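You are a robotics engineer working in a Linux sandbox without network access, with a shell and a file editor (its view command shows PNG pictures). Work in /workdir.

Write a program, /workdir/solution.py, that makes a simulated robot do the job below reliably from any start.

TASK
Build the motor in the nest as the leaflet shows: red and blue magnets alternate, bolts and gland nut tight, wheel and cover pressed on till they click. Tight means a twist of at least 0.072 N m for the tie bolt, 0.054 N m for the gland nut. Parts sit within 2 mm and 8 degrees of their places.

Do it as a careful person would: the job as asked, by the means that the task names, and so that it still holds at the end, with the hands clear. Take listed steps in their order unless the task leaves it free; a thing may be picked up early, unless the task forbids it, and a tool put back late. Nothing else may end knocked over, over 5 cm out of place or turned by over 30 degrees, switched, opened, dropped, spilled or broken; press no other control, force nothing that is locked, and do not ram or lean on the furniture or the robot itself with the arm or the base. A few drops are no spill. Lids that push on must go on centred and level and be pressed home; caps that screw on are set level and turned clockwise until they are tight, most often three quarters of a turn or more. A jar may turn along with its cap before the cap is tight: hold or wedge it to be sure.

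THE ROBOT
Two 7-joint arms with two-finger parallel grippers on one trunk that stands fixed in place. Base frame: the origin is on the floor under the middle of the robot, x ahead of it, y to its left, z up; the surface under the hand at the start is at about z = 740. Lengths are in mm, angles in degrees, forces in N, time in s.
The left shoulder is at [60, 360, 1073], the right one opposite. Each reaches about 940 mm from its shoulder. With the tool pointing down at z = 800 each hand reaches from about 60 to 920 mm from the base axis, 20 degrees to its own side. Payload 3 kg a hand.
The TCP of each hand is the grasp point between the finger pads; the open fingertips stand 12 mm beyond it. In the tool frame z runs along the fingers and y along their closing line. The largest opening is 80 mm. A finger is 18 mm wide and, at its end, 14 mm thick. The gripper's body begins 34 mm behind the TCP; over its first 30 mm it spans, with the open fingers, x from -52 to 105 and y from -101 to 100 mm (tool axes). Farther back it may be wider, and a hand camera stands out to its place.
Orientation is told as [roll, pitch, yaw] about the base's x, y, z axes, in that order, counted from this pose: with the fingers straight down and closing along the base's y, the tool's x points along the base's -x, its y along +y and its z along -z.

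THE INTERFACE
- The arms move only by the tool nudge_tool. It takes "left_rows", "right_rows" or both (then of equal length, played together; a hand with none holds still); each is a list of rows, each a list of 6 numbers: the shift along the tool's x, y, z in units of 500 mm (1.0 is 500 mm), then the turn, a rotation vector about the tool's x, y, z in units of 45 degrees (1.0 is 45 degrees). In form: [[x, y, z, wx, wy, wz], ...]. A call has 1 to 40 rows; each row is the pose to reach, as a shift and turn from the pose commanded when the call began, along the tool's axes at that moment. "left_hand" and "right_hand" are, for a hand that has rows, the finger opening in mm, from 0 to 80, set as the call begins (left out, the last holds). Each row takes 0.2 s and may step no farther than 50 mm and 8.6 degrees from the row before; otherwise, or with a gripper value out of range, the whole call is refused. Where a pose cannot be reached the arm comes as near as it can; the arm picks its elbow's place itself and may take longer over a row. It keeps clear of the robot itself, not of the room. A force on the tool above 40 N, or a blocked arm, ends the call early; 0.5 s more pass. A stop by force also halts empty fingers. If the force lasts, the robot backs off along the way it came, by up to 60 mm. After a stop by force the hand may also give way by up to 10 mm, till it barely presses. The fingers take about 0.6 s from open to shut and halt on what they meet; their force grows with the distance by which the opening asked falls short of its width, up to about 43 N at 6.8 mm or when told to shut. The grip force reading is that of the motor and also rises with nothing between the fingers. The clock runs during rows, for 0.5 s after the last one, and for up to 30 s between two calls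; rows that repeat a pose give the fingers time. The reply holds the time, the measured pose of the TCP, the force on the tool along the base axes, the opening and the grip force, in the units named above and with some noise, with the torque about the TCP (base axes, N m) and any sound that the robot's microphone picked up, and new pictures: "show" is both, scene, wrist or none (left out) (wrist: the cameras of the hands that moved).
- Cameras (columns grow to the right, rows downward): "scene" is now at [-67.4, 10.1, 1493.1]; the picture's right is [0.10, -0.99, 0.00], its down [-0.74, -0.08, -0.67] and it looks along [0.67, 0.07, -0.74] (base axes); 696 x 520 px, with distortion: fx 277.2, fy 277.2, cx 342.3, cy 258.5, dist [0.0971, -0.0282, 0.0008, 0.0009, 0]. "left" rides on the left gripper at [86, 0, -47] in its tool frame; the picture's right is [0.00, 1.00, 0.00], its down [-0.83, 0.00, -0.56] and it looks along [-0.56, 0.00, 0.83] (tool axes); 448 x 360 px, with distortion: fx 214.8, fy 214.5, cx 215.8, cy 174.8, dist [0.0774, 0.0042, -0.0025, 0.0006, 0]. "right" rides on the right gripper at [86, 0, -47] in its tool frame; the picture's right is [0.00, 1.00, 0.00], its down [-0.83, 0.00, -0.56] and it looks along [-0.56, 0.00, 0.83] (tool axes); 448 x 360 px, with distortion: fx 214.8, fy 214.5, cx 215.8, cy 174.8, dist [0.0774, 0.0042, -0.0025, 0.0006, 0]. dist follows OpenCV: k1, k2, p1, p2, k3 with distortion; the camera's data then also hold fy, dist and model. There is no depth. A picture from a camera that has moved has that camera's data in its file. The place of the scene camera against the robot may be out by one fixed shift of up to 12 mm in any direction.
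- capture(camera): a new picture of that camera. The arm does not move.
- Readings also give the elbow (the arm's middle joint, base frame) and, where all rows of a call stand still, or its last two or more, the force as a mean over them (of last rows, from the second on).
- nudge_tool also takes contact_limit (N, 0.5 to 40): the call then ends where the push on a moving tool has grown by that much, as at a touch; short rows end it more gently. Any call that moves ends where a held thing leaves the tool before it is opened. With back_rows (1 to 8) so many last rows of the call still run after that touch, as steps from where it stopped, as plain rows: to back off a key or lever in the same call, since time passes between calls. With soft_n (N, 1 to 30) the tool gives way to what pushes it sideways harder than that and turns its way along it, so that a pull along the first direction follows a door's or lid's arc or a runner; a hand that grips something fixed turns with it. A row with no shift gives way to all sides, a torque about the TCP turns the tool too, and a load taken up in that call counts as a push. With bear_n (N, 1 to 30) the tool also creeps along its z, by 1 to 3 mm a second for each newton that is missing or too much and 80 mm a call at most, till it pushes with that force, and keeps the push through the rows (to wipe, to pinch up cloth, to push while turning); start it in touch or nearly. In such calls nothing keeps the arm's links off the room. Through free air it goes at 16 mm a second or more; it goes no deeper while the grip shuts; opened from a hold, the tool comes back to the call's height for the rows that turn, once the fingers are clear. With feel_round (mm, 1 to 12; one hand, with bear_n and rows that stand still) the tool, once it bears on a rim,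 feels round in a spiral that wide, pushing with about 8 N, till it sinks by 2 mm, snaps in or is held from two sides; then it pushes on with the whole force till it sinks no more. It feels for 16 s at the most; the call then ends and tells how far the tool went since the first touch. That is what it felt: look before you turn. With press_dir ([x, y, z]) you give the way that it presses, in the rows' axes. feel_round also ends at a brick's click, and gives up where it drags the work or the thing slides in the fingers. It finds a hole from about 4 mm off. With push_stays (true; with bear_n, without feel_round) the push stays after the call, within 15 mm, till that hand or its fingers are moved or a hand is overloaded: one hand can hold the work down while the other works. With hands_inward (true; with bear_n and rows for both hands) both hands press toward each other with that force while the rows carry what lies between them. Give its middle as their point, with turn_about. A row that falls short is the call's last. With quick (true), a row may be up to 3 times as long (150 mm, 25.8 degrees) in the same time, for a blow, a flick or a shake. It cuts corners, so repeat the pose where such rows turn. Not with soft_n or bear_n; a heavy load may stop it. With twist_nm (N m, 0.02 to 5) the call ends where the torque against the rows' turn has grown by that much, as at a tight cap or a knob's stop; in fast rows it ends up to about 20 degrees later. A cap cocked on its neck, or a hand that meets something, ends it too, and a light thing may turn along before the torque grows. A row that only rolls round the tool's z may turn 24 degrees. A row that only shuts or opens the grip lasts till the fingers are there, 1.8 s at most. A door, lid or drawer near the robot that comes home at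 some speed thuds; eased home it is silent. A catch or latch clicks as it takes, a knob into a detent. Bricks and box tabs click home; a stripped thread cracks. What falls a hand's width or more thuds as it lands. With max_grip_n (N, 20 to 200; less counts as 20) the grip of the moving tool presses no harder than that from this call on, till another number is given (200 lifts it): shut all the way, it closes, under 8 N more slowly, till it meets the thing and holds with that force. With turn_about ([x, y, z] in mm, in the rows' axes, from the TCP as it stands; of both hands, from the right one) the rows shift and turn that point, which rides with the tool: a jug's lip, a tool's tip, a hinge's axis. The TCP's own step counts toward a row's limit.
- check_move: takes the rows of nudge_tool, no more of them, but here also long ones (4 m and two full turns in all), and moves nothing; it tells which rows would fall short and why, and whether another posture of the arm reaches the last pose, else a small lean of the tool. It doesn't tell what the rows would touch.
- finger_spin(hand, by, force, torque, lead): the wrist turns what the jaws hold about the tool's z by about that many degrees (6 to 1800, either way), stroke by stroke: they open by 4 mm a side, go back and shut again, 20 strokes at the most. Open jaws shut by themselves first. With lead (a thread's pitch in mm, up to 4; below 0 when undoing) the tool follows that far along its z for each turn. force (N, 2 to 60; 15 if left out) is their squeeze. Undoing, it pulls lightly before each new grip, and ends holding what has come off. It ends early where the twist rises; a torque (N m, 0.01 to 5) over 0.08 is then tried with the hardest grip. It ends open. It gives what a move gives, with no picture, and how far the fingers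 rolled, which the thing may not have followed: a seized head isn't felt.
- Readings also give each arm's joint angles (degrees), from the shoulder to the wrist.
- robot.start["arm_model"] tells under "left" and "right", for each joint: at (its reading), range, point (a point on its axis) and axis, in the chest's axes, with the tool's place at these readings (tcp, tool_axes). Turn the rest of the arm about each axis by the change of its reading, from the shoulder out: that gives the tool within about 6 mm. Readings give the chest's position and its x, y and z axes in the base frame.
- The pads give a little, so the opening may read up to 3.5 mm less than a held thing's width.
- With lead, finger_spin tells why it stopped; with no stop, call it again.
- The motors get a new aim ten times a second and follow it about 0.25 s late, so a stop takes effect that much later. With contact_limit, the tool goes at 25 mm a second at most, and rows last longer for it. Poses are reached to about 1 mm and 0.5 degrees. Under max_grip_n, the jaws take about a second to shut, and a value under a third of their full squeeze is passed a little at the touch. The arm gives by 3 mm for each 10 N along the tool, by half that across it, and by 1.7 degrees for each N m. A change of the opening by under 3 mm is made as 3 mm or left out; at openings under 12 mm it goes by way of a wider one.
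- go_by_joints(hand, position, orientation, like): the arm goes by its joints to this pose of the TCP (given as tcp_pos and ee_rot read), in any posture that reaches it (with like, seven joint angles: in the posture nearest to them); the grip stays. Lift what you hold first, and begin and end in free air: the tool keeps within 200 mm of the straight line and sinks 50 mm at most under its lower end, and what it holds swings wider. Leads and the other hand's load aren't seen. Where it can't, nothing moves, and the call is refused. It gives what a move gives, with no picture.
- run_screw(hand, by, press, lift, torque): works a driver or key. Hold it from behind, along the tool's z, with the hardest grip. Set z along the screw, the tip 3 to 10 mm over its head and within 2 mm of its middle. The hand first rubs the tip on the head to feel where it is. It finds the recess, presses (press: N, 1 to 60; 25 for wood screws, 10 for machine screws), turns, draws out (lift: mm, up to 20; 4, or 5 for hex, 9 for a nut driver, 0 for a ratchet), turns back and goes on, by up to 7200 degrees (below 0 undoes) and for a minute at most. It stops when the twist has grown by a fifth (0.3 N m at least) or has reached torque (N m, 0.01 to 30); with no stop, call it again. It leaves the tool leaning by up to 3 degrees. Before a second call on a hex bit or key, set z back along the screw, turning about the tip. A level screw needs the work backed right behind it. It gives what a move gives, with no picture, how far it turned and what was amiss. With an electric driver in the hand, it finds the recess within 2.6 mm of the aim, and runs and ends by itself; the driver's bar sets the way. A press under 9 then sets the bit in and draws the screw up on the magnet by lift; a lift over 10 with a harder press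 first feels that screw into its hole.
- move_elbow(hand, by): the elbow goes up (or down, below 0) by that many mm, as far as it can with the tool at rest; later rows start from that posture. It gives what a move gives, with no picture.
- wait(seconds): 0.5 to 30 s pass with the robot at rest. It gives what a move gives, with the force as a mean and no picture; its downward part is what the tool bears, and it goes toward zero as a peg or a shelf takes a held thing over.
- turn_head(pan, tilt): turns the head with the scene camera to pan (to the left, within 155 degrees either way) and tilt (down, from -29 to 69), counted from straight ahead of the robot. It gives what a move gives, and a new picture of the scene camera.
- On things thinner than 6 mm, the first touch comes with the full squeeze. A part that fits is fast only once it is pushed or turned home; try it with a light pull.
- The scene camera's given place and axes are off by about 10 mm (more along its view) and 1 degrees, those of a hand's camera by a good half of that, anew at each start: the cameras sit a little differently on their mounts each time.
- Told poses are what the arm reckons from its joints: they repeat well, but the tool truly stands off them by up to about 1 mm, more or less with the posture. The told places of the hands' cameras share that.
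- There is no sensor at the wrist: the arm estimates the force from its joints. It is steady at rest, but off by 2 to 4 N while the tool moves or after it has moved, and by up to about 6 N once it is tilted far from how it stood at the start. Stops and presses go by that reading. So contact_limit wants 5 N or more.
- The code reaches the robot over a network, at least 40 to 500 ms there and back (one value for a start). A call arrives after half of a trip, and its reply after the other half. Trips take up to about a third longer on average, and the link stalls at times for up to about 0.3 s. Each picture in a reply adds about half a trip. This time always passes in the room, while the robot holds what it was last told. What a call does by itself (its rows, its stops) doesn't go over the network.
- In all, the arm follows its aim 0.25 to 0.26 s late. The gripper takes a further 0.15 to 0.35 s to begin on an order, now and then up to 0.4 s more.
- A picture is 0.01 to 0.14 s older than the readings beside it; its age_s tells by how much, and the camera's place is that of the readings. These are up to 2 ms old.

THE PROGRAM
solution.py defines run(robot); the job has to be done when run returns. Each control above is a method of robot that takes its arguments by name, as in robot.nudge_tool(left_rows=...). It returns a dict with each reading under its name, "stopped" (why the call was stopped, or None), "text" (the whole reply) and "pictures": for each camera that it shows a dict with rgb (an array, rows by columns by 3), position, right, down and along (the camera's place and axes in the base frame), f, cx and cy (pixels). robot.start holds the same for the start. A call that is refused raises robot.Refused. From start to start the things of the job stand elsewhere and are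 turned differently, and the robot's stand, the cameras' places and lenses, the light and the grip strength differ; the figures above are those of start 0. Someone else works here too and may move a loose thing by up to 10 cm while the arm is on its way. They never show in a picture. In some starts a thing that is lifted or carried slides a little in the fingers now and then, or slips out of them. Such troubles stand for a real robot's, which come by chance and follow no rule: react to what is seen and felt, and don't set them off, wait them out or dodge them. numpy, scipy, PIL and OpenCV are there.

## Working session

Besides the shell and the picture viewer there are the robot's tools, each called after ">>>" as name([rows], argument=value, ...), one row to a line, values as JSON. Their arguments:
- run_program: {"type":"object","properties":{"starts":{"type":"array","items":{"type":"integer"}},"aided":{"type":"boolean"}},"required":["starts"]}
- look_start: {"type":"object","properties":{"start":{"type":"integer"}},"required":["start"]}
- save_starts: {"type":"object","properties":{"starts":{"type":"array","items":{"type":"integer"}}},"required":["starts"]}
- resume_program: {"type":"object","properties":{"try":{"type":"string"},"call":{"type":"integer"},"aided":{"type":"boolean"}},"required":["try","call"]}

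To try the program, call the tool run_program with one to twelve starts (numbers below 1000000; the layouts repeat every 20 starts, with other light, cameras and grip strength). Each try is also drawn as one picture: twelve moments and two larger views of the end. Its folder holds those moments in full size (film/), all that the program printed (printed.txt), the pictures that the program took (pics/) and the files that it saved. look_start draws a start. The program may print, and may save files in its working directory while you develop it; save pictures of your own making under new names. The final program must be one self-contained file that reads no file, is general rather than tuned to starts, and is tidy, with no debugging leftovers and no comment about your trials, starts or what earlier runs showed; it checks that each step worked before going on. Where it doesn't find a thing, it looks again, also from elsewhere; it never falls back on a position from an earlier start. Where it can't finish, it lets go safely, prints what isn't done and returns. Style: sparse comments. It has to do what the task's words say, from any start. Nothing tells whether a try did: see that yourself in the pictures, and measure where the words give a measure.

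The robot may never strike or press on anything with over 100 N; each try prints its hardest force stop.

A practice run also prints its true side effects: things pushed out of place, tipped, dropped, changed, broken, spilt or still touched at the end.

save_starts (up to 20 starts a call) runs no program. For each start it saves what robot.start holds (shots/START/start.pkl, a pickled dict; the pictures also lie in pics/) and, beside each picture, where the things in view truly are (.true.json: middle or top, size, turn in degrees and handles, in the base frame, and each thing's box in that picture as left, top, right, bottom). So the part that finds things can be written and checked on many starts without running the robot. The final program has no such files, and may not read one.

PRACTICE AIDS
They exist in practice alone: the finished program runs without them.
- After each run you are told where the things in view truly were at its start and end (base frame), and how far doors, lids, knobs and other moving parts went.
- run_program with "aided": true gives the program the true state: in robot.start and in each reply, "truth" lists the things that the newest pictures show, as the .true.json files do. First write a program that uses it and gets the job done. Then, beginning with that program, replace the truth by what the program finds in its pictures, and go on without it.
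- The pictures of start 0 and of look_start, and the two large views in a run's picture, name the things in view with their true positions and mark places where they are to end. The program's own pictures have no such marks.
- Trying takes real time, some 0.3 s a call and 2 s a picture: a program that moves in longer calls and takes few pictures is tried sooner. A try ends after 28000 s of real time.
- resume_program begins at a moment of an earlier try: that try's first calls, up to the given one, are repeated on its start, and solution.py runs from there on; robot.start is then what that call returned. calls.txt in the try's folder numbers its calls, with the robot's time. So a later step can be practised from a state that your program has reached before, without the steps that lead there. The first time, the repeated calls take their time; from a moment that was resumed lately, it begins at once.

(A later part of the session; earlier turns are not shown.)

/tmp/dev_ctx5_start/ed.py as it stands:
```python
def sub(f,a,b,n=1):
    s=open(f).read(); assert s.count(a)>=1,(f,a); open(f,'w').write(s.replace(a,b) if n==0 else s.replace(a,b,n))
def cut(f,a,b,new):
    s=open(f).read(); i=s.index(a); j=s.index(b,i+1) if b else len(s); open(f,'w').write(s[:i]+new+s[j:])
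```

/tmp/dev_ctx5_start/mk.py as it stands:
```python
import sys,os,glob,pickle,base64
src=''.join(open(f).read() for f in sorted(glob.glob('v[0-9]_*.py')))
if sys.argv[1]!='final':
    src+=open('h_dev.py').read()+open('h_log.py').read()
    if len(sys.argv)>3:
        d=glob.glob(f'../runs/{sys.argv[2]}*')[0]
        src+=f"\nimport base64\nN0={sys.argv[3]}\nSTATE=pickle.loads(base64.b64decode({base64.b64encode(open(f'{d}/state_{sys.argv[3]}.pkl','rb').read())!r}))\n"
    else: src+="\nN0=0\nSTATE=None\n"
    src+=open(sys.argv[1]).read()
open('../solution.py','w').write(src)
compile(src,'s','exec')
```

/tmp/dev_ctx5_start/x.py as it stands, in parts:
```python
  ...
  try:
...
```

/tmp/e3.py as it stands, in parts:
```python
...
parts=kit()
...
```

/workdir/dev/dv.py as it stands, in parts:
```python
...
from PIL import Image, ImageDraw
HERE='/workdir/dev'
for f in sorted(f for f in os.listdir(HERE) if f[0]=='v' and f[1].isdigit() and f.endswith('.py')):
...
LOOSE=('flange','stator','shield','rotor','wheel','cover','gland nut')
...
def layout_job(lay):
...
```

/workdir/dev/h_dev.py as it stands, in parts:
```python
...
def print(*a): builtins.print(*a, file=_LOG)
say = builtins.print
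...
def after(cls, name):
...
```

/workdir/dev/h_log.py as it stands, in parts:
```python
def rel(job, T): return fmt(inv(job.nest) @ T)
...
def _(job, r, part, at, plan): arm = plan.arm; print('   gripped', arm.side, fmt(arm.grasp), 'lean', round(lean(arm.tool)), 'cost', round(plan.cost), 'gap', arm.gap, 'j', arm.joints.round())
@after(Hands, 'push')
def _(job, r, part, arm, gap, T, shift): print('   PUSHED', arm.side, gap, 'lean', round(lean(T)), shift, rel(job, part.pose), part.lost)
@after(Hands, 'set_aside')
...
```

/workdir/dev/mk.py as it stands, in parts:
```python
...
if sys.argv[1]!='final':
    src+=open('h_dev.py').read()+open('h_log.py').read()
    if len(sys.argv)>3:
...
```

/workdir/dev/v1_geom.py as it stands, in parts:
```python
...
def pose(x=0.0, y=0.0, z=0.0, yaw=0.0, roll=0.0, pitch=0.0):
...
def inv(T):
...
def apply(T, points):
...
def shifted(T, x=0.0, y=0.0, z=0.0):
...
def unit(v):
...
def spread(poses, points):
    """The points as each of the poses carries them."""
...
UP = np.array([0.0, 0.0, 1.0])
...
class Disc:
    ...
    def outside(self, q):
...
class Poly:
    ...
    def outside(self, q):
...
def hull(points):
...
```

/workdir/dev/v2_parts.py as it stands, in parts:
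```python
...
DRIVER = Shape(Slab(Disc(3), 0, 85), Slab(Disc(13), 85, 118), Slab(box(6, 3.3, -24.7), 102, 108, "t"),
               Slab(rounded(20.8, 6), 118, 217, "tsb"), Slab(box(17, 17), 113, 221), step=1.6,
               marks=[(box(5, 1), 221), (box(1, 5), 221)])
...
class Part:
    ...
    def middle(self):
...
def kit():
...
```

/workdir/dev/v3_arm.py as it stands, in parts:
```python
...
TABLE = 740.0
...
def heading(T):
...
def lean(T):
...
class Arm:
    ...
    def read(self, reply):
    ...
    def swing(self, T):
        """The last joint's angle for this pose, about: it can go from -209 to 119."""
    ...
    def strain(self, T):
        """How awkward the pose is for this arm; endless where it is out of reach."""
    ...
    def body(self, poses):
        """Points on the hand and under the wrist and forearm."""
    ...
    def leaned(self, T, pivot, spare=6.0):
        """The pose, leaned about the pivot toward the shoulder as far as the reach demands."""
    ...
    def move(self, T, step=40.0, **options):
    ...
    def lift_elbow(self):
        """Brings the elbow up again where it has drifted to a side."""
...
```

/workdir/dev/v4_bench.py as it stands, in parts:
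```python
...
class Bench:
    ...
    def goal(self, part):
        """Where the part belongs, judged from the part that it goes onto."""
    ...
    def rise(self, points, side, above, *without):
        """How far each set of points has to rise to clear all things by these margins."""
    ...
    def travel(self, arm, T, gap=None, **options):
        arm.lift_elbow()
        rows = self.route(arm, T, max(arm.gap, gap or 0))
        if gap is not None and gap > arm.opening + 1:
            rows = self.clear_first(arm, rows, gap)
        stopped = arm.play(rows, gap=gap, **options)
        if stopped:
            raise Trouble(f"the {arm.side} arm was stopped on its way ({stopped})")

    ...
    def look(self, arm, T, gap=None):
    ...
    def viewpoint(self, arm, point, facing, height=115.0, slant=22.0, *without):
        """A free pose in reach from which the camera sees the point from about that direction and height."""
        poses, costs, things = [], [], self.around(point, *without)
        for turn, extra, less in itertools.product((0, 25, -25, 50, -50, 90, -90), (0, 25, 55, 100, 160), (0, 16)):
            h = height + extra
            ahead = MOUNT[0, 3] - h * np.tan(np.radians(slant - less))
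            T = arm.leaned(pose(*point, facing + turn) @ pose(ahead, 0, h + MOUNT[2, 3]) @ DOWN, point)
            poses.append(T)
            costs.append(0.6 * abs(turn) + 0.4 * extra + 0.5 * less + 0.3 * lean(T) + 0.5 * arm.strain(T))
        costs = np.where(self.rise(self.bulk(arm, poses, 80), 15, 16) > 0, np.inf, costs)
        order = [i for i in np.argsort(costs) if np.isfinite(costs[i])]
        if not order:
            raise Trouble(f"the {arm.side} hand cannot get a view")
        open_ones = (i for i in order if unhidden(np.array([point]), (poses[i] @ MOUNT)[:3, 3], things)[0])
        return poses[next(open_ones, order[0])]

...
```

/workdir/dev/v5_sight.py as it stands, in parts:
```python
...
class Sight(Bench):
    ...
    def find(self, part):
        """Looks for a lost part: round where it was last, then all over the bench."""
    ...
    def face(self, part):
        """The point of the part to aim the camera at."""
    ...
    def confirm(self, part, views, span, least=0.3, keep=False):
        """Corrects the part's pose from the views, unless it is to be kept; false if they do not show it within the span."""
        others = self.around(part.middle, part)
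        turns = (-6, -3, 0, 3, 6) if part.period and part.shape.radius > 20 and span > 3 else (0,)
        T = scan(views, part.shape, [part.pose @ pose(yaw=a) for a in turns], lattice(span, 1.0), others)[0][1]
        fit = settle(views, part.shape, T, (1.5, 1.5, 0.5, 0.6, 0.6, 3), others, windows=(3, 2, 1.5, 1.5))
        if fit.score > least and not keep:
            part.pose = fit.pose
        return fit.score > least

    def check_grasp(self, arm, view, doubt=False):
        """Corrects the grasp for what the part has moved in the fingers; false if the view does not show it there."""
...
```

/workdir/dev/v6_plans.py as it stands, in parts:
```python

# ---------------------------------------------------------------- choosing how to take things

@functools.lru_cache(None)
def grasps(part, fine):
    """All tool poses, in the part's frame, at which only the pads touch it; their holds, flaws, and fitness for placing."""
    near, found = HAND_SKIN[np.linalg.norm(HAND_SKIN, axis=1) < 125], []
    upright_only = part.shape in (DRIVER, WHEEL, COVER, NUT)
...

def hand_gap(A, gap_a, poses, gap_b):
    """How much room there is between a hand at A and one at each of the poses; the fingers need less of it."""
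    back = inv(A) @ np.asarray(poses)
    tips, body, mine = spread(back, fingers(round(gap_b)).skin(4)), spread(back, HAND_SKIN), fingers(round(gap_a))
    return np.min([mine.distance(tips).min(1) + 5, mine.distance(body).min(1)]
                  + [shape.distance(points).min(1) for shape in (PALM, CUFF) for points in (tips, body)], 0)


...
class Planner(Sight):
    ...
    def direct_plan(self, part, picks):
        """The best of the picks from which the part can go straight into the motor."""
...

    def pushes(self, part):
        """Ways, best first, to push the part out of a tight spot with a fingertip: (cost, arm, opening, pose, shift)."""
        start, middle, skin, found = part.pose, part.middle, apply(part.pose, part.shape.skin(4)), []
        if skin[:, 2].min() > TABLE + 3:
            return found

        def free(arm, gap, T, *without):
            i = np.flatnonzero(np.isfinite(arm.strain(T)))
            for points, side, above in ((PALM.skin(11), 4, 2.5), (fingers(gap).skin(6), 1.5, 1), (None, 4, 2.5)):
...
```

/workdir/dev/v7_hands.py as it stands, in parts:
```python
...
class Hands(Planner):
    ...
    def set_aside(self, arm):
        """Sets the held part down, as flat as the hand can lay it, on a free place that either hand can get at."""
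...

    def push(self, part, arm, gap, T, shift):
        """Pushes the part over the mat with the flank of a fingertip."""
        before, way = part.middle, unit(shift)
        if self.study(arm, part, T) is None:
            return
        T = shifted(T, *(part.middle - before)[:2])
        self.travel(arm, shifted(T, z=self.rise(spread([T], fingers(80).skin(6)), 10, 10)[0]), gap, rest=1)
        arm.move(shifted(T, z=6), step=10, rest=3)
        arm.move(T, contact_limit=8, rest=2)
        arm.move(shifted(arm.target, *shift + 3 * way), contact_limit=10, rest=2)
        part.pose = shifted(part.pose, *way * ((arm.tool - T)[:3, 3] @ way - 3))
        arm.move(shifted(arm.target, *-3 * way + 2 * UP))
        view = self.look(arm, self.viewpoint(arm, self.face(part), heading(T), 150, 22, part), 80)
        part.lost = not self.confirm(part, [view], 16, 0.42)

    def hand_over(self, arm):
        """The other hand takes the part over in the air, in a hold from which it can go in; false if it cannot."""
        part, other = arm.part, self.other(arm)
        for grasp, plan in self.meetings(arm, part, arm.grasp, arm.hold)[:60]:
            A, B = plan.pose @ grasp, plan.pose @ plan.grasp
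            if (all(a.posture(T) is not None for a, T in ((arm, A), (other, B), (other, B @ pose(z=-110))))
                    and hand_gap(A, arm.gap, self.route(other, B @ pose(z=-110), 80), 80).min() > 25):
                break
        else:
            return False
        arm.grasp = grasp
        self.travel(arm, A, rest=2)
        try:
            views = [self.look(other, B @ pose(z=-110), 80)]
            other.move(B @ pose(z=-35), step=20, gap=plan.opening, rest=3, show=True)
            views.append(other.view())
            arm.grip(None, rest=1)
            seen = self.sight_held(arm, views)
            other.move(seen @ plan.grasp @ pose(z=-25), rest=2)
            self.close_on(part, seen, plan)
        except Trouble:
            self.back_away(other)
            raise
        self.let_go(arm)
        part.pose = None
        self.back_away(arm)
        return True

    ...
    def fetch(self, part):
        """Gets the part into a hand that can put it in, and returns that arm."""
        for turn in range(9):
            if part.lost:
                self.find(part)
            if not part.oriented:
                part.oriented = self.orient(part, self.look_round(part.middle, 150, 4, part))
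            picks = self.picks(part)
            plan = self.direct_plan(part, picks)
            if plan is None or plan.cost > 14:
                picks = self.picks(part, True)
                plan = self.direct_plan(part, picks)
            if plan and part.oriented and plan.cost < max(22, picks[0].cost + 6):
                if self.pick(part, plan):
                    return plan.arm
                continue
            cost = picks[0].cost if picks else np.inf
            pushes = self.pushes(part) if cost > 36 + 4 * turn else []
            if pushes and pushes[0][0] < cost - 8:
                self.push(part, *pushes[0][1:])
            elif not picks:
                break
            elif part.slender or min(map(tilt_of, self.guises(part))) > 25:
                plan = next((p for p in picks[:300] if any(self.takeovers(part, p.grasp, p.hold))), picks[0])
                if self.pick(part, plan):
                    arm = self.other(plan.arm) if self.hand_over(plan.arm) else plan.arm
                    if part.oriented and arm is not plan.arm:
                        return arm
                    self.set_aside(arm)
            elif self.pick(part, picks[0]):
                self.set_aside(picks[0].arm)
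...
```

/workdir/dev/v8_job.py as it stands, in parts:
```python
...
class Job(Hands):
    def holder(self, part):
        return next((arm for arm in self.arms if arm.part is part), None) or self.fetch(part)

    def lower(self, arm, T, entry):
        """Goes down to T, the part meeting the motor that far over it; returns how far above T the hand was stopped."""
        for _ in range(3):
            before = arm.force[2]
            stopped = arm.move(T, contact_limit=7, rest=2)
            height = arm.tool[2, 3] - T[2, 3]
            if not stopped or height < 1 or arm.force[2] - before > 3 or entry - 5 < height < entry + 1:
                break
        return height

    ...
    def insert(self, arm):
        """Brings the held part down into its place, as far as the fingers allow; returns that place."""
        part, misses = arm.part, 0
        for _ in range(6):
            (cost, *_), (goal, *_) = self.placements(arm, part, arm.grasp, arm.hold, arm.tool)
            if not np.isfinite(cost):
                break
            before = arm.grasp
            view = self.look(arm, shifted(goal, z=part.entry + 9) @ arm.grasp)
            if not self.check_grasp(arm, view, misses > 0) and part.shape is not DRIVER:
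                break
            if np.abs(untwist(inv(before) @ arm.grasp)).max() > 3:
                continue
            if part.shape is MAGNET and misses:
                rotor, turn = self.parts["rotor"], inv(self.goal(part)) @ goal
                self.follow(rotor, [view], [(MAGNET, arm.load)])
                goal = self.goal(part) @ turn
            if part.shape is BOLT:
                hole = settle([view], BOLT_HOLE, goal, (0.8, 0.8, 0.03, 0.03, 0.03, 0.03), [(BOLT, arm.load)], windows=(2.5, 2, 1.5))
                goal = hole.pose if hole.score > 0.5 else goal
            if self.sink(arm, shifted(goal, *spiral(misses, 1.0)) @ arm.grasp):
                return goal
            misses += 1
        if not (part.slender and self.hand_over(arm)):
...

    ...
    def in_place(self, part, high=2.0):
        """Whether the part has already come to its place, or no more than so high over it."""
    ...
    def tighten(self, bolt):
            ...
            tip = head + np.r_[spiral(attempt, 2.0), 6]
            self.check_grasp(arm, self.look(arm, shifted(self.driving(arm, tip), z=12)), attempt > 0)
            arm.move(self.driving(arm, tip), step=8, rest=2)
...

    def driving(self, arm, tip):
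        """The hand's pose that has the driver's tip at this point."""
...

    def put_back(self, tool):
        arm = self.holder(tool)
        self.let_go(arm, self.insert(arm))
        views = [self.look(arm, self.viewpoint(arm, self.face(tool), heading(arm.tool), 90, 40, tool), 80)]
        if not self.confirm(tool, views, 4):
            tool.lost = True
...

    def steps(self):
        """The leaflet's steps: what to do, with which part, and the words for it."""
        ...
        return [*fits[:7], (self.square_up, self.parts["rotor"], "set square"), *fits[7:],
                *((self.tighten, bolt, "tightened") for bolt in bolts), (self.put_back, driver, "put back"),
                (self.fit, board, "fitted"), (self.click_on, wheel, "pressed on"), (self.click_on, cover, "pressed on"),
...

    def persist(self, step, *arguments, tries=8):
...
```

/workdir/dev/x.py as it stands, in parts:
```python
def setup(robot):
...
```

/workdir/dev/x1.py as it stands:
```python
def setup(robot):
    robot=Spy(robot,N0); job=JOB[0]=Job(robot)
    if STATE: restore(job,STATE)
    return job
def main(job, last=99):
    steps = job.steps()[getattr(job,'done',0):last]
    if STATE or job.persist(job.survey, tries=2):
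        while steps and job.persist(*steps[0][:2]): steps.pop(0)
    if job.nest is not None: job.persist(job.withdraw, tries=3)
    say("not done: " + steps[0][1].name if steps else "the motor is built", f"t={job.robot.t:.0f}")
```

View /tmp/a.png

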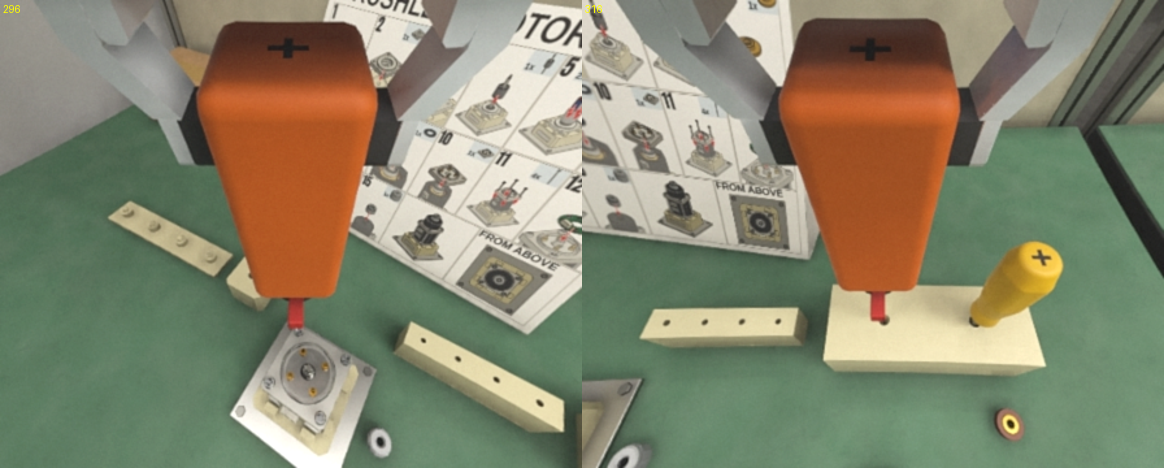

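```bash
cd /workdir/dev; cat > /tmp/ed1.py <<'E'
import sys; sys.path.insert(0,'/workdir/dev')
from ed import *
cut('v6_plans.py','@functools.lru_cache(None)\ndef shoves','def hand_gap','')
cut('v6_plans.py','    def pushes(self, part):',None,'''    def driving(self, arm, grasp, tip):
        """The hand's pose that has the driver's tip at this point."""
        return min((arm.leaned(pose(*tip, yaw) @ grasp, tip, 14) for yaw in range(0, 360, 15)),
                   key=lambda T: arm.strain(T) + 0.2 * lean(T) + 0.03 * abs(arm.swing(T) - arm.swing(arm.tool)))

    def trouble(self, part, T):
        """The cost of taking the part from the pose T, with the driver in its stand."""
        driver = self.parts["driver"]
        now, part.pose, driver.pose = (part.pose, driver.pose), T, self.goal(driver)
        picks = self.picks(part)
        part.pose, driver.pose = now
        return picks[0].cost if picks else np.inf

    def stroke(self, part, arm, grasp, known):
        """The first of the strokes with which the driver's bit can push the part to where it is easier to take:
        the hand's pose and the way, or None. known keeps the costs of the places tried."""
        driver, skin, ways = self.parts["driver"], apply(part.pose, part.shape.skin(4)), Disc(1).p @ np.eye(2, 3)
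        foot = np.r_[part.middle[:2], TABLE + 3]
        rays = foot - ways[:, None] * np.arange(0, 70, 0.5)[:, None]
        tips = rays[np.arange(len(ways)), (hull(skin).outside(rays) > 6.5).argmax(1)]
        far = foot + 45 * unit((foot - arm.shoulder) * (1, 1, 0))
        poses = np.array([shifted(self.driving(arm, grasp, far), *-far)] * len(ways))
        poses[:, :3, 3] += tips
        best, least, places, seen = None, self.trouble(part, part.pose) - 8, [(np.zeros(3), None, 0)], set()
        for place, first, count in places:
            if count == 9 or least < 14 + 2 * count:
                break
            cells = [tuple(np.round((foot + place + STROKE * way)[:2] / 16)) for way in ways]
            new = np.array([i for i, cell in enumerate(cells) if cell not in seen], int)
            for along in (0, STROKE / 2, STROKE):
                if len(new):
                    T = np.array([shifted(poses[i], *place + along * ways[i]) for i in new])
                    tool = np.concatenate([arm.body(T), spread(T @ inv(grasp), DRIVER.skin(5))], 1)
                    free = np.isfinite(arm.strain(T)) & (self.rise(tool, 3, 1, part, driver) <= 0)
                    moved = skin + (place + along * ways[new])[:, None] + 2 * UP
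                    new = new[free & ((self.rise(moved, along / 5, 0, part, driver) <= 0) | (along == 0))]
            for i in new:
                if cells[i] not in seen:
                    seen.add(cells[i])
                    places.append((place + STROKE * ways[i], first or (poses[i], ways[i]), count + 1))
                    if cells[i] not in known:
                        known[cells[i]] = self.trouble(part, shifted(part.pose, *places[-1][0]))
                    if known[cells[i]] + 2 * count < least:
                        best, least = places[-1][1], known[cells[i]] + 2 * count
        return best
''')
sub('v6_plans.py','''choosing how to take things

''','''choosing how to take things

STROKE = 20.0


''')
cut('v7_hands.py','    def push(self, part','    def hand_over','')
sub('v7_hands.py','''            cost = picks[0].cost if picks else np.inf
            pushes = self.pushes(part) if cost > 36 + 4 * turn else []
            if pushes and pushes[0][0] < cost - 8:
                self.push(part, *pushes[0][1:])
            elif not picks:
                break
            elif part.slender''','''            if not picks:
                break
            if part.slender''')
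sub('v7_hands.py','for turn in range(9):','for _ in range(6):')
cut('v8_job.py','    def driving(self','    def put_back','')
sub('v8_job.py','self.driving(arm, tip)','self.driving(arm, arm.grasp, tip)',0)
cut('v8_job.py','    def holder(self','    def lower','''    def holding(self, part):
        return next((arm for arm in self.arms if arm.part is part), None)

    def holder(self, part):
        """The arm that holds the part, once it is fetched."""
        driver = self.parts["driver"]
        if part is not driver and not self.holding(part):
            self.rake(part)
            self.put_back(driver)
        return self.holding(part) or self.fetch(part)

    def rake(self, part):
        """Where the part lies in a tight spot, pushes it out over the mat with the driver's bit."""
        driver, known = self.parts["driver"], {}
        if part.lost or apply(part.pose, part.shape.points)[:, 2].min() > TABLE + 3 or self.trouble(part, part.pose) < 30:
            return
        if not self.holding(driver) and not any(self.stroke(part, p.arm, p.grasp, known) for p in self.picks(driver)[:1]):
            return
        arm, span = self.holder(driver), 7
        for _ in range(16):
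            view = self.look(arm, self.viewpoint(arm, self.face(part), heading(arm.tool), 270, 7, part))
            self.check_grasp(arm, view)
            view.blockers.append((DRIVER, arm.load))
            part.lost = not self.confirm(part, [view], span, 0.4)
            stroke = None if part.lost else self.stroke(part, arm, arm.grasp, known)
            if stroke is None:
                return
            (T, way), span = stroke, 16
            self.travel(arm, shifted(T, z=part.shape.height + 6), rest=2)
            arm.move(T, contact_limit=8, rest=2)
            if arm.tool[2, 3] - T[2, 3] < 3:
                arm.move(shifted(T, *way * (STROKE + 3.5)), contact_limit=9, rest=1)
                part.pose = shifted(part.pose, *way * max(0, (arm.tool - T)[:3, 3] @ way - 5))
                arm.move(shifted(arm.target, *-2.5 * way))

''')
sub('v8_job.py','''    def put_back(self, tool):
        arm = self.holder(tool)
''','''    def put_back(self, tool):
        if not (self.holding(tool) or not self.in_place(tool)):
            return
        arm = self.holder(tool)
''')
sub('v8_job.py','''if not (self.holding(tool) or not self.in_place(tool)):''','''if self.in_place(tool):''')
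sub('v8_job.py','''    def steps(self):''','''    def put_away(self, driver):
        """Rakes out the parts that are still to come while the driver is in the hand, and puts it back."""
        for part in self.parts.values():
            if self.holding(driver) and part.home is None and not part.fitted:
                self.rake(part)
        self.put_back(driver)

    def steps(self):''')
sub('v8_job.py','(self.put_back, driver, "put back")','(self.put_away, driver, "put back")')
sub('v4_bench.py','''        arm.lift_elbow()
        rows =''','''        arm.lift_elbow()
        gap = None if arm.part else gap
        rows =''')
sub('v4_bench.py','(0, 25, 55, 100, 160), (0, 16)):','(0, 25, 55, 100, 160), (0, 0.7 * slant)):')
sub('v5_sight.py','turns = (-6, -3, 0, 3, 6) if part.period and part.shape.radius > 20 and span > 3 else (0,)','turns = np.arange(-(span // 3), span // 3 + 1) * span / 2.5 if part.period and part.shape.radius > 20 and span > 3 else (0,)')
sub('h_log.py',"""@after(Hands, 'push')
def _(job, r, part, arm, gap, T, shift): print('   PUSHED', arm.side, gap, 'lean', round(lean(T)), shift, rel(job, part.pose), part.lost)""","""@after(Planner, 'stroke')
def _(job, r, part, arm, grasp, known): print('   STROKE', part.name, rel(job, part.pose), r and (round(lean(r[0])), r[1]), len(known))""")
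E
python3 /tmp/ed1.py; cat > /tmp/p2.py <<'E'
exec(open('/workdir/dev/dv.py').read())
import sys
order=list(kit()); rng=np.random.default_rng(0)
for lay in range(int(sys.argv[1]),20,2):
    job=layout_job(lay)
    for k in order:
        p=job.parts[k]
        if k in LOOSE and job.trouble(p,p.pose)>=30:
            t=time.time(); known={}; d=job.picks(job.parts['driver'])[0]; out=[(inv(job.nest)@p.pose)[:2,3].round(),round(min(999,job.trouble(p,p.pose)))]
            for i in range(16):
                s=job.stroke(p,d.arm,d.grasp,known)
                if s is None: break
                p.pose=shifted(p.pose,*s[1]*18+np.r_[rng.normal(0,3,2),0]); L=round(lean(s[0]))
            picks=job.picks(p,True); pl=job.direct_plan(p,picks)
            print(lay,k,*out,'strokes',i,'lean',i and L,'->',(inv(job.nest)@p.pose)[:2,3].round(),picks and round(picks[0].cost),pl and round(pl.cost),len(known),f'{time.time()-t:.0f}s',flush=True)
        if k!='driver': p.pose=job.goal(p)
E
export OMP_NUM_THREADS=1; (timeout 550 python3 /tmp/p2.py 0 > /tmp/o0 2>&1 & timeout 550 python3 /tmp/p2.py 1 > /tmp/o1 2>&1; wait); cat /tmp/o0 /tmp/o1
```

```text
0 gland nut [  25. -244.] 35 strokes 1 lean 0 -> [  11. -234.] 5 8 9 3s
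2 flange [140.  14.] 999 strokes 1 lean 18 -> [142.  -4.] 46 None 79 5s
2 wheel [  24. -427.] 39 strokes 1 lean 0 -> [   4. -426.] 6 6 10 4s
4 shield [185. 343.] 42 strokes 0 lean 0 -> [185. 343.] 35 None 0 1s
6 wheel [  46. -310.] 999 strokes 3 lean 0 -> [   4. -330.] 5 5 17 7s
10 wheel [ 155. -236.] 999 strokes 6 lean 0 -> [  56. -194.] 14 14 106 22s
16 wheel [  40. -347.] 999 strokes 2 lean 0 -> [   8. -360.] 7 9 18 6s
1 wheel [  59. -245.] 999 strokes 2 lean 0 -> [  29. -235.] 16 16 15 6s
1 gland nut [ 207. -192.] 46 strokes 0 lean 0 -> [ 207. -192.] 46 None 182 16s
3 gland nut [ 144. -216.] 999 strokes 5 lean 1 -> [ 146. -132.] 11 11 46 7s
5 flange [123.  25.] 39 strokes 1 lean 13 -> [114.  40.] 21 21 38 2s
5 wheel [  43. -464.] 36 strokes 1 lean 0 -> [  41. -483.] 8 10 7 4s
7 wheel [  26. -277.] 999 strokes 1 lean 0 -> [  10. -279.] 13 None 9 5s
9 cover [ 193. -308.] 999 strokes 9 lean 4 -> [ 219. -428.] 12 14 143 17s
11 wheel [163. -74.] 999 strokes 3 lean 23 -> [139. -29.] 14 17 33 11s
13 wheel [  36. -252.] 36 strokes 2 lean 0 -> [  46. -215.] 13 13 16 6s
```

```bash
cd /workdir/dev; cat > /tmp/ed2.py <<'E'
import sys; sys.path.insert(0,'/workdir/dev')
from ed import *
sub('v8_job.py','''        if self.in_place(tool):
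            return
''','''        if tool.lost:
            self.find(tool)
        if not self.holding(tool) and np.linalg.norm((tool.pose - self.goal(tool))[:3, 3]) < 8:
            return
''')
E
python3 /tmp/ed2.py; cat > x4.py <<'E'
def run(robot):
  try:
    job=setup(robot)
    job.persist(job.survey,tries=2)
    def take(part):
        arm=job.holder(part); job.set_aside(arm)
    for p in job.parts.values():
        if p.home is None and p.name!='rotor' and job.trouble(p,p.pose)>=30:
            say(p.name,job.persist(take,p,tries=2),f't={job.robot.t:.0f}')
    job.persist(job.withdraw,tries=2)
  except Exception as e: traceback.print_exc(file=_LOG); say('ERR',repr(e))
E
cat x1.py x4.py > x.py; python3 mk.py x.py
```

```text
(no output)
```

>>> run_program(starts=[281,283,286,289,290,291], aided=true)

```text
start 281: the program ran to its end; ended at 466 s after 120 calls; force stops 0; side effects: none; picture: runs/032_start281/film.png
truly, at the start (base frame, mm): front flange middle [503.0, -61.0, 747.0], turned -89.0 degrees; wound stator middle [666.0, 546.0, 766.0], turned 24.0 degrees; rear shield middle [635.0, 359.0, 752.0], turned 159.0 degrees; slotted rotor middle [659.0, 242.0, 797.0], turned -158.0 degrees; sealed bearing middle [750.0, 311.0, 761.0], turned -90.0 degrees; sealed bearing middle [750.0, 369.0, 761.0], turned -90.0 degrees; balance ring middle [750.0, 427.0, 761.0], turned -90.0 degrees; preload washer middle [750.0, 485.0, 758.0], turned -90.0 degrees; red magnet middle [620.0, -16.0, 759.0], turned -90.0 degrees; blue magnet middle [620.0, -88.0, 759.0], turned -90.0 degrees; red magnet middle [620.0, -52.0, 759.0], turned -90.0 degrees; blue magnet middle [620.0, -124.0, 759.0], turned -90.0 degrees; hall board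 middle [635.0, -210.0, 761.0], turned -90.0 degrees; tie bolt middle [775.0, 9.0, 779.0], turned -90.0 degrees; tie bolt middle [775.0, -27.0, 779.0], turned -90.0 degrees; tie bolt middle [775.0, -63.0, 779.0], turned -90.0 degrees
truly, at the end (base frame, mm): front flange middle [503.0, -61.0, 747.0], turned -89.0 degrees; wound stator middle [666.0, 546.0, 766.0], turned 24.0 degrees; rear shield middle [635.0, 359.0, 752.0], turned 159.0 degrees; slotted rotor middle [659.0, 242.0, 797.0], turned -158.0 degrees; sealed bearing middle [750.0, 311.0, 761.0], turned -90.0 degrees; sealed bearing middle [750.0, 369.0, 761.0], turned -90.0 degrees; balance ring middle [750.0, 427.0, 761.0], turned -90.0 degrees; red magnet middle [620.0, -16.0, 759.0], turned -90.0 degrees; blue magnet middle [620.0, -88.0, 759.0], turned -90.0 degrees; red magnet middle [620.0, -52.0, 759.0], turned -90.0 degrees; blue magnet middle [620.0, -124.0, 759.0], turned -90.0 degrees; hall board middle [635.0, -210.0, 761.0], turned -90.0 degrees; tie bolt middle [775.0, 9.0, 779.0], turned -90.0 degrees; tie bolt middle [775.0, -27.0, 779.0], turned -90.0 degrees; tie bolt middle [775.0, -63.0, 779.0], turned -90.0 degrees; encoder wheel middle [550.0, 20.0, 745.0], turned 76.0 degrees
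wheel True t=386
gland nut False t=458

start 283: the program ran to its end; ended at 368 s after 109 calls; force stops 0; side effects: none; picture: runs/032_start283/film.png
truly, at the start (base frame, mm): front flange middle [745.0, 54.0, 747.0], turned -174.0 degrees; wound stator middle [770.0, 483.0, 766.0], turned 69.0 degrees; rear shield middle [493.0, 400.0, 752.0], turned 144.0 degrees; slotted rotor middle [565.0, 24.0, 803.0], turned -96.0 degrees; sealed bearing middle [700.0, 211.0, 761.0], turned -90.0 degrees; sealed bearing middle [700.0, 269.0, 761.0], turned -90.0 degrees; balance ring middle [700.0, 327.0, 761.0], turned -90.0 degrees; preload washer middle [701.0, 384.0, 758.0], turned -90.0 degrees; red magnet middle [570.0, -116.0, 759.0], turned -90.0 degrees; blue magnet middle [570.0, -188.0, 759.0], turned -90.0 degrees; red magnet middle [570.0, -152.0, 759.0], turned -90.0 degrees; blue magnet middle [570.0, -224.0, 759.0], turned -90.0 degrees; hall board middle [585.0, -310.0, 761.0], turned -90.0 degrees; tie bolt middle [725.0, -91.0, 779.0], turned -90.0 degrees; tie bolt middle [725.0, -127.0, 779.0], turned -90.0 degrees; tie bolt middle [725.0, -163.0, 779.0], turned -90.0 degrees
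truly, at the end (base frame, mm): front flange middle [745.0, 54.0, 747.0], turned -174.0 degrees; wound stator middle [770.0, 483.0, 766.0], turned 69.0 degrees; rear shield middle [493.0, 400.0, 752.0], turned 144.0 degrees; slotted rotor middle [565.0, 24.0, 803.0], turned -96.0 degrees; sealed bearing middle [700.0, 211.0, 761.0], turned -90.0 degrees; sealed bearing middle [700.0, 269.0, 761.0], turned -90.0 degrees; balance ring middle [700.0, 327.0, 761.0], turned -90.0 degrees; preload washer middle [701.0, 384.0, 758.0], turned -90.0 degrees; red magnet middle [570.0, -116.0, 759.0], turned -90.0 degrees; blue magnet middle [570.0, -188.0, 759.0], turned -90.0 degrees; red magnet middle [570.0, -152.0, 759.0], turned -90.0 degrees; blue magnet middle [570.0, -224.0, 759.0], turned -90.0 degrees; hall board middle [585.0, -310.0, 761.0], turned -90.0 degrees; tie bolt middle [725.0, -91.0, 779.0], turned -90.0 degrees; encoder wheel middle [533.0, -333.0, 745.0], turned -178.0 degrees; encoder cover middle [601.0, -430.0, 756.0], turned 59.0 degrees
truly, parts that move: way bar (green end pushed in: it drives in; red: o slides from -5 (shut) to 5 (open) mm: 5 at the start, 5 to 5 on the way, 5 at the end
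gland nut False t=361

start 286: the program ran to its end; ended at 696 s after 193 calls; force stops 0; side effects: none; picture: runs/032_start286/film.png
truly, at the start (base frame, mm): front flange middle [732.0, 419.0, 747.0], turned -8.0 degrees; wound stator middle [521.0, 296.0, 766.0], turned 133.0 degrees; rear shield middle [365.0, 402.0, 752.0], turned -51.0 degrees; slotted rotor middle [814.0, 367.0, 797.0], turned -44.0 degrees; sealed bearing middle [650.0, 261.0, 761.0], turned -90.0 degrees; sealed bearing middle [650.0, 319.0, 761.0], turned -90.0 degrees; balance ring middle [650.0, 377.0, 761.0], turned -90.0 degrees; preload washer middle [650.0, 436.0, 758.0], turned -77.0 degrees; red magnet middle [520.0, -66.0, 759.0], turned -90.0 degrees; blue magnet middle [520.0, -138.0, 759.0], turned -90.0 degrees; red magnet middle [520.0, -102.0, 759.0], turned -90.0 degrees; blue magnet middle [520.0, -174.0, 759.0], turned -90.0 degrees; hall board middle [535.0, -260.0, 761.0], turned -90.0 degrees; tie bolt middle [675.0, -41.0, 779.0], turned -90.0 degrees; tie bolt middle [675.0, -77.0, 779.0], turned -90.0 degrees; tie bolt middle [675.0, -113.0, 779.0], turned -90.0 degrees
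truly, at the end (base frame, mm): front flange middle [732.0, 419.0, 747.0], turned -8.0 degrees; wound stator middle [521.0, 296.0, 766.0], turned 133.0 degrees; rear shield middle [365.0, 402.0, 752.0], turned -51.0 degrees; slotted rotor middle [814.0, 367.0, 797.0], turned -44.0 degrees; sealed bearing middle [650.0, 261.0, 761.0], turned -90.0 degrees; sealed bearing middle [650.0, 319.0, 761.0], turned -90.0 degrees; balance ring middle [650.0, 377.0, 761.0], turned -90.0 degrees; preload washer middle [650.0, 436.0, 758.0], turned -77.0 degrees; red magnet middle [520.0, -66.0, 759.0], turned -90.0 degrees; blue magnet middle [520.0, -138.0, 759.0], turned -90.0 degrees; red magnet middle [520.0, -102.0, 759.0], turned -90.0 degrees; blue magnet middle [520.0, -174.0, 759.0], turned -90.0 degrees; hall board middle [535.0, -260.0, 761.0], turned -90.0 degrees; tie bolt middle [675.0, -41.0, 779.0], turned -90.0 degrees; tie bolt middle [675.0, -77.0, 779.0], turned -90.0 degrees; tie bolt middle [675.0, -113.0, 779.0], turned -90.0 degrees
wheel False t=689

start 289: the program ran to its end; ended at 413 s after 122 calls; force stops 0; side effects: none; picture: runs/032_start289/film.png
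truly, at the start (base frame, mm): front flange middle [432.0, 396.0, 747.0], turned 0.0 degrees; wound stator middle [493.0, 283.0, 766.0], turned 150.0 degrees; rear shield middle [595.0, 463.0, 752.0], turned -99.0 degrees; slotted rotor middle [455.0, 85.0, 797.0], turned -26.0 degrees; sealed bearing middle [700.0, 311.0, 761.0], turned -90.0 degrees; sealed bearing middle [700.0, 368.0, 761.0], turned -88.0 degrees; balance ring middle [700.0, 427.0, 761.0], turned -90.0 degrees; preload washer middle [700.0, 485.0, 758.0], turned -90.0 degrees; red magnet middle [570.0, -16.0, 759.0], turned -90.0 degrees; blue magnet middle [570.0, -88.0, 759.0], turned -90.0 degrees; red magnet middle [570.0, -52.0, 759.0], turned -90.0 degrees; blue magnet middle [570.0, -124.0, 759.0], turned -90.0 degrees; hall board middle [585.0, -210.0, 761.0], turned -90.0 degrees; tie bolt middle [725.0, 9.0, 779.0], turned -90.0 degrees; tie bolt middle [725.0, -27.0, 779.0], turned -90.0 degrees; tie bolt middle [725.0, -63.0, 779.0], turned -90.0 degrees
truly, at the end (base frame, mm): front flange middle [432.0, 396.0, 747.0], turned 0.0 degrees; wound stator middle [493.0, 283.0, 766.0], turned 150.0 degrees; rear shield middle [595.0, 463.0, 752.0], turned -99.0 degrees; slotted rotor middle [455.0, 85.0, 797.0], turned -26.0 degrees; sealed bearing middle [700.0, 311.0, 761.0], turned -90.0 degrees; sealed bearing middle [700.0, 368.0, 761.0], turned -88.0 degrees; balance ring middle [700.0, 427.0, 761.0], turned -90.0 degrees; preload washer middle [700.0, 485.0, 758.0], turned -90.0 degrees; red magnet middle [570.0, -16.0, 759.0], turned -90.0 degrees; blue magnet middle [570.0, -88.0, 759.0], turned -90.0 degrees; red magnet middle [570.0, -52.0, 759.0], turned -90.0 degrees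; blue magnet middle [570.0, -124.0, 759.0], turned -90.0 degrees; hall board middle [585.0, -210.0, 761.0], turned -90.0 degrees; tie bolt middle [725.0, 9.0, 779.0], turned -90.0 degrees; tie bolt middle [725.0, -27.0, 779.0], turned -90.0 degrees; tie bolt middle [725.0, -63.0, 779.0], turned -90.0 degrees
cover False t=406

start 290: the program ran to its end; ended at 774 s after 204 calls; force stops 0; side effects: none; picture: runs/032_start290/film.png
truly, at the start (base frame, mm): front flange middle [641.0, 559.0, 747.0], turned 171.0 degrees; wound stator middle [880.0, 458.0, 766.0], turned 60.0 degrees; rear shield middle [852.0, 562.0, 752.0], turned -166.0 degrees; slotted rotor middle [830.0, 76.0, 797.0], turned -34.0 degrees; sealed bearing middle [750.0, 311.0, 761.0], turned -90.0 degrees; sealed bearing middle [750.0, 369.0, 761.0], turned -90.0 degrees; balance ring middle [750.0, 427.0, 761.0], turned -90.0 degrees; preload washer middle [750.0, 485.0, 758.0], turned -90.0 degrees; red magnet middle [620.0, -16.0, 759.0], turned -90.0 degrees; blue magnet middle [620.0, -88.0, 759.0], turned -90.0 degrees; red magnet middle [620.0, -52.0, 759.0], turned -90.0 degrees; blue magnet middle [620.0, -124.0, 759.0], turned -90.0 degrees; hall board middle [635.0, -210.0, 761.0], turned -90.0 degrees; tie bolt middle [775.0, 9.0, 779.0], turned -90.0 degrees; tie bolt middle [775.0, -27.0, 779.0], turned -90.0 degrees; tie bolt middle [775.0, -63.0, 779.0], turned -90.0 degrees
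truly, at the end (base frame, mm): front flange middle [641.0, 559.0, 747.0], turned 171.0 degrees; wound stator middle [880.0, 458.0, 766.0], turned 60.0 degrees; rear shield middle [626.0, 241.0, 761.0], turned 177.0 degrees; slotted rotor middle [830.0, 76.0, 797.0], turned -34.0 degrees; sealed bearing middle [750.0, 311.0, 761.0], turned -90.0 degrees; sealed bearing middle [750.0, 369.0, 761.0], turned -90.0 degrees; balance ring middle [750.0, 427.0, 761.0], turned -90.0 degrees; red magnet middle [620.0, -52.0, 759.0], turned -90.0 degrees; hall board middle [635.0, -210.0, 761.0], turned -90.0 degrees; encoder wheel middle [549.0, -1.0, 745.0], turned 23.0 degrees; encoder cover middle [661.0, -358.0, 756.0], turned -36.0 degrees; gland nut middle [652.0, 223.0, 748.0], turned 133.0 degrees; motor leaflet middle [1003.0, 43.0, 873.0], turned -84.0 degrees
truly, parts that move: way bar (green end pushed in: it drives in; red: o slides from -5 (shut) to 5 (open) mm: 5 at the start, 5 to 5 on the way, 5 at the end; electric cross screwdriver shaft turns from 0 (shut) to 360 (open) degrees: 0 at the start, 0 to 0 on the way, 0 at the end
shield False t=319
ERR RuntimeError('dev time limit')

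start 291: the program ran to its end; ended at 387 s after 103 calls; force stops 0; side effects: none; picture: runs/032_start291/film.png
truly, at the start (base frame, mm): front flange middle [570.0, 337.0, 747.0], turned -144.0 degrees; wound stator middle [521.0, 110.0, 766.0], turned -104.0 degrees; rear shield middle [447.0, 473.0, 752.0], turned 45.0 degrees; slotted rotor middle [819.0, 342.0, 797.0], turned 142.0 degrees; sealed bearing middle [750.0, 361.0, 761.0], turned -90.0 degrees; sealed bearing middle [750.0, 419.0, 761.0], turned -90.0 degrees; balance ring middle [750.0, 477.0, 761.0], turned -90.0 degrees; preload washer middle [750.0, 535.0, 758.0], turned -90.0 degrees; red magnet middle [620.0, 34.0, 759.0], turned -90.0 degrees; blue magnet middle [620.0, -38.0, 759.0], turned -90.0 degrees; red magnet middle [620.0, -2.0, 759.0], turned -90.0 degrees; blue magnet middle [620.0, -74.0, 759.0], turned -90.0 degrees; hall board middle [635.0, -160.0, 761.0], turned -90.0 degrees; tie bolt middle [775.0, 59.0, 779.0], turned -90.0 degrees; tie bolt middle [775.0, 23.0, 779.0], turned -90.0 degrees; tie bolt middle [775.0, -13.0, 779.0], turned -90.0 degrees
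truly, at the end (base frame, mm): front flange middle [570.0, 337.0, 747.0], turned -144.0 degrees; wound stator middle [521.0, 110.0, 766.0], turned -104.0 degrees; rear shield middle [447.0, 473.0, 752.0], turned 45.0 degrees; slotted rotor middle [819.0, 342.0, 797.0], turned 142.0 degrees; sealed bearing middle [750.0, 361.0, 761.0], turned -90.0 degrees; sealed bearing middle [750.0, 419.0, 761.0], turned -90.0 degrees; balance ring middle [750.0, 477.0, 761.0], turned -90.0 degrees; red magnet middle [620.0, 34.0, 759.0], turned -90.0 degrees; blue magnet middle [620.0, -38.0, 759.0], turned -90.0 degrees; red magnet middle [620.0, -2.0, 759.0], turned -90.0 degrees; blue magnet middle [620.0, -74.0, 759.0], turned -90.0 degrees; hall board middle [635.0, -160.0, 761.0], turned -90.0 degrees; tie bolt middle [775.0, 59.0, 779.0], turned -90.0 degrees; tie bolt middle [775.0, 23.0, 779.0], turned -90.0 degrees; encoder wheel middle [511.0, 269.0, 745.0], turned 65.0 degrees; encoder cover middle [573.0, 216.0, 756.0], turned -72.0 degrees
wheel True t=379
```

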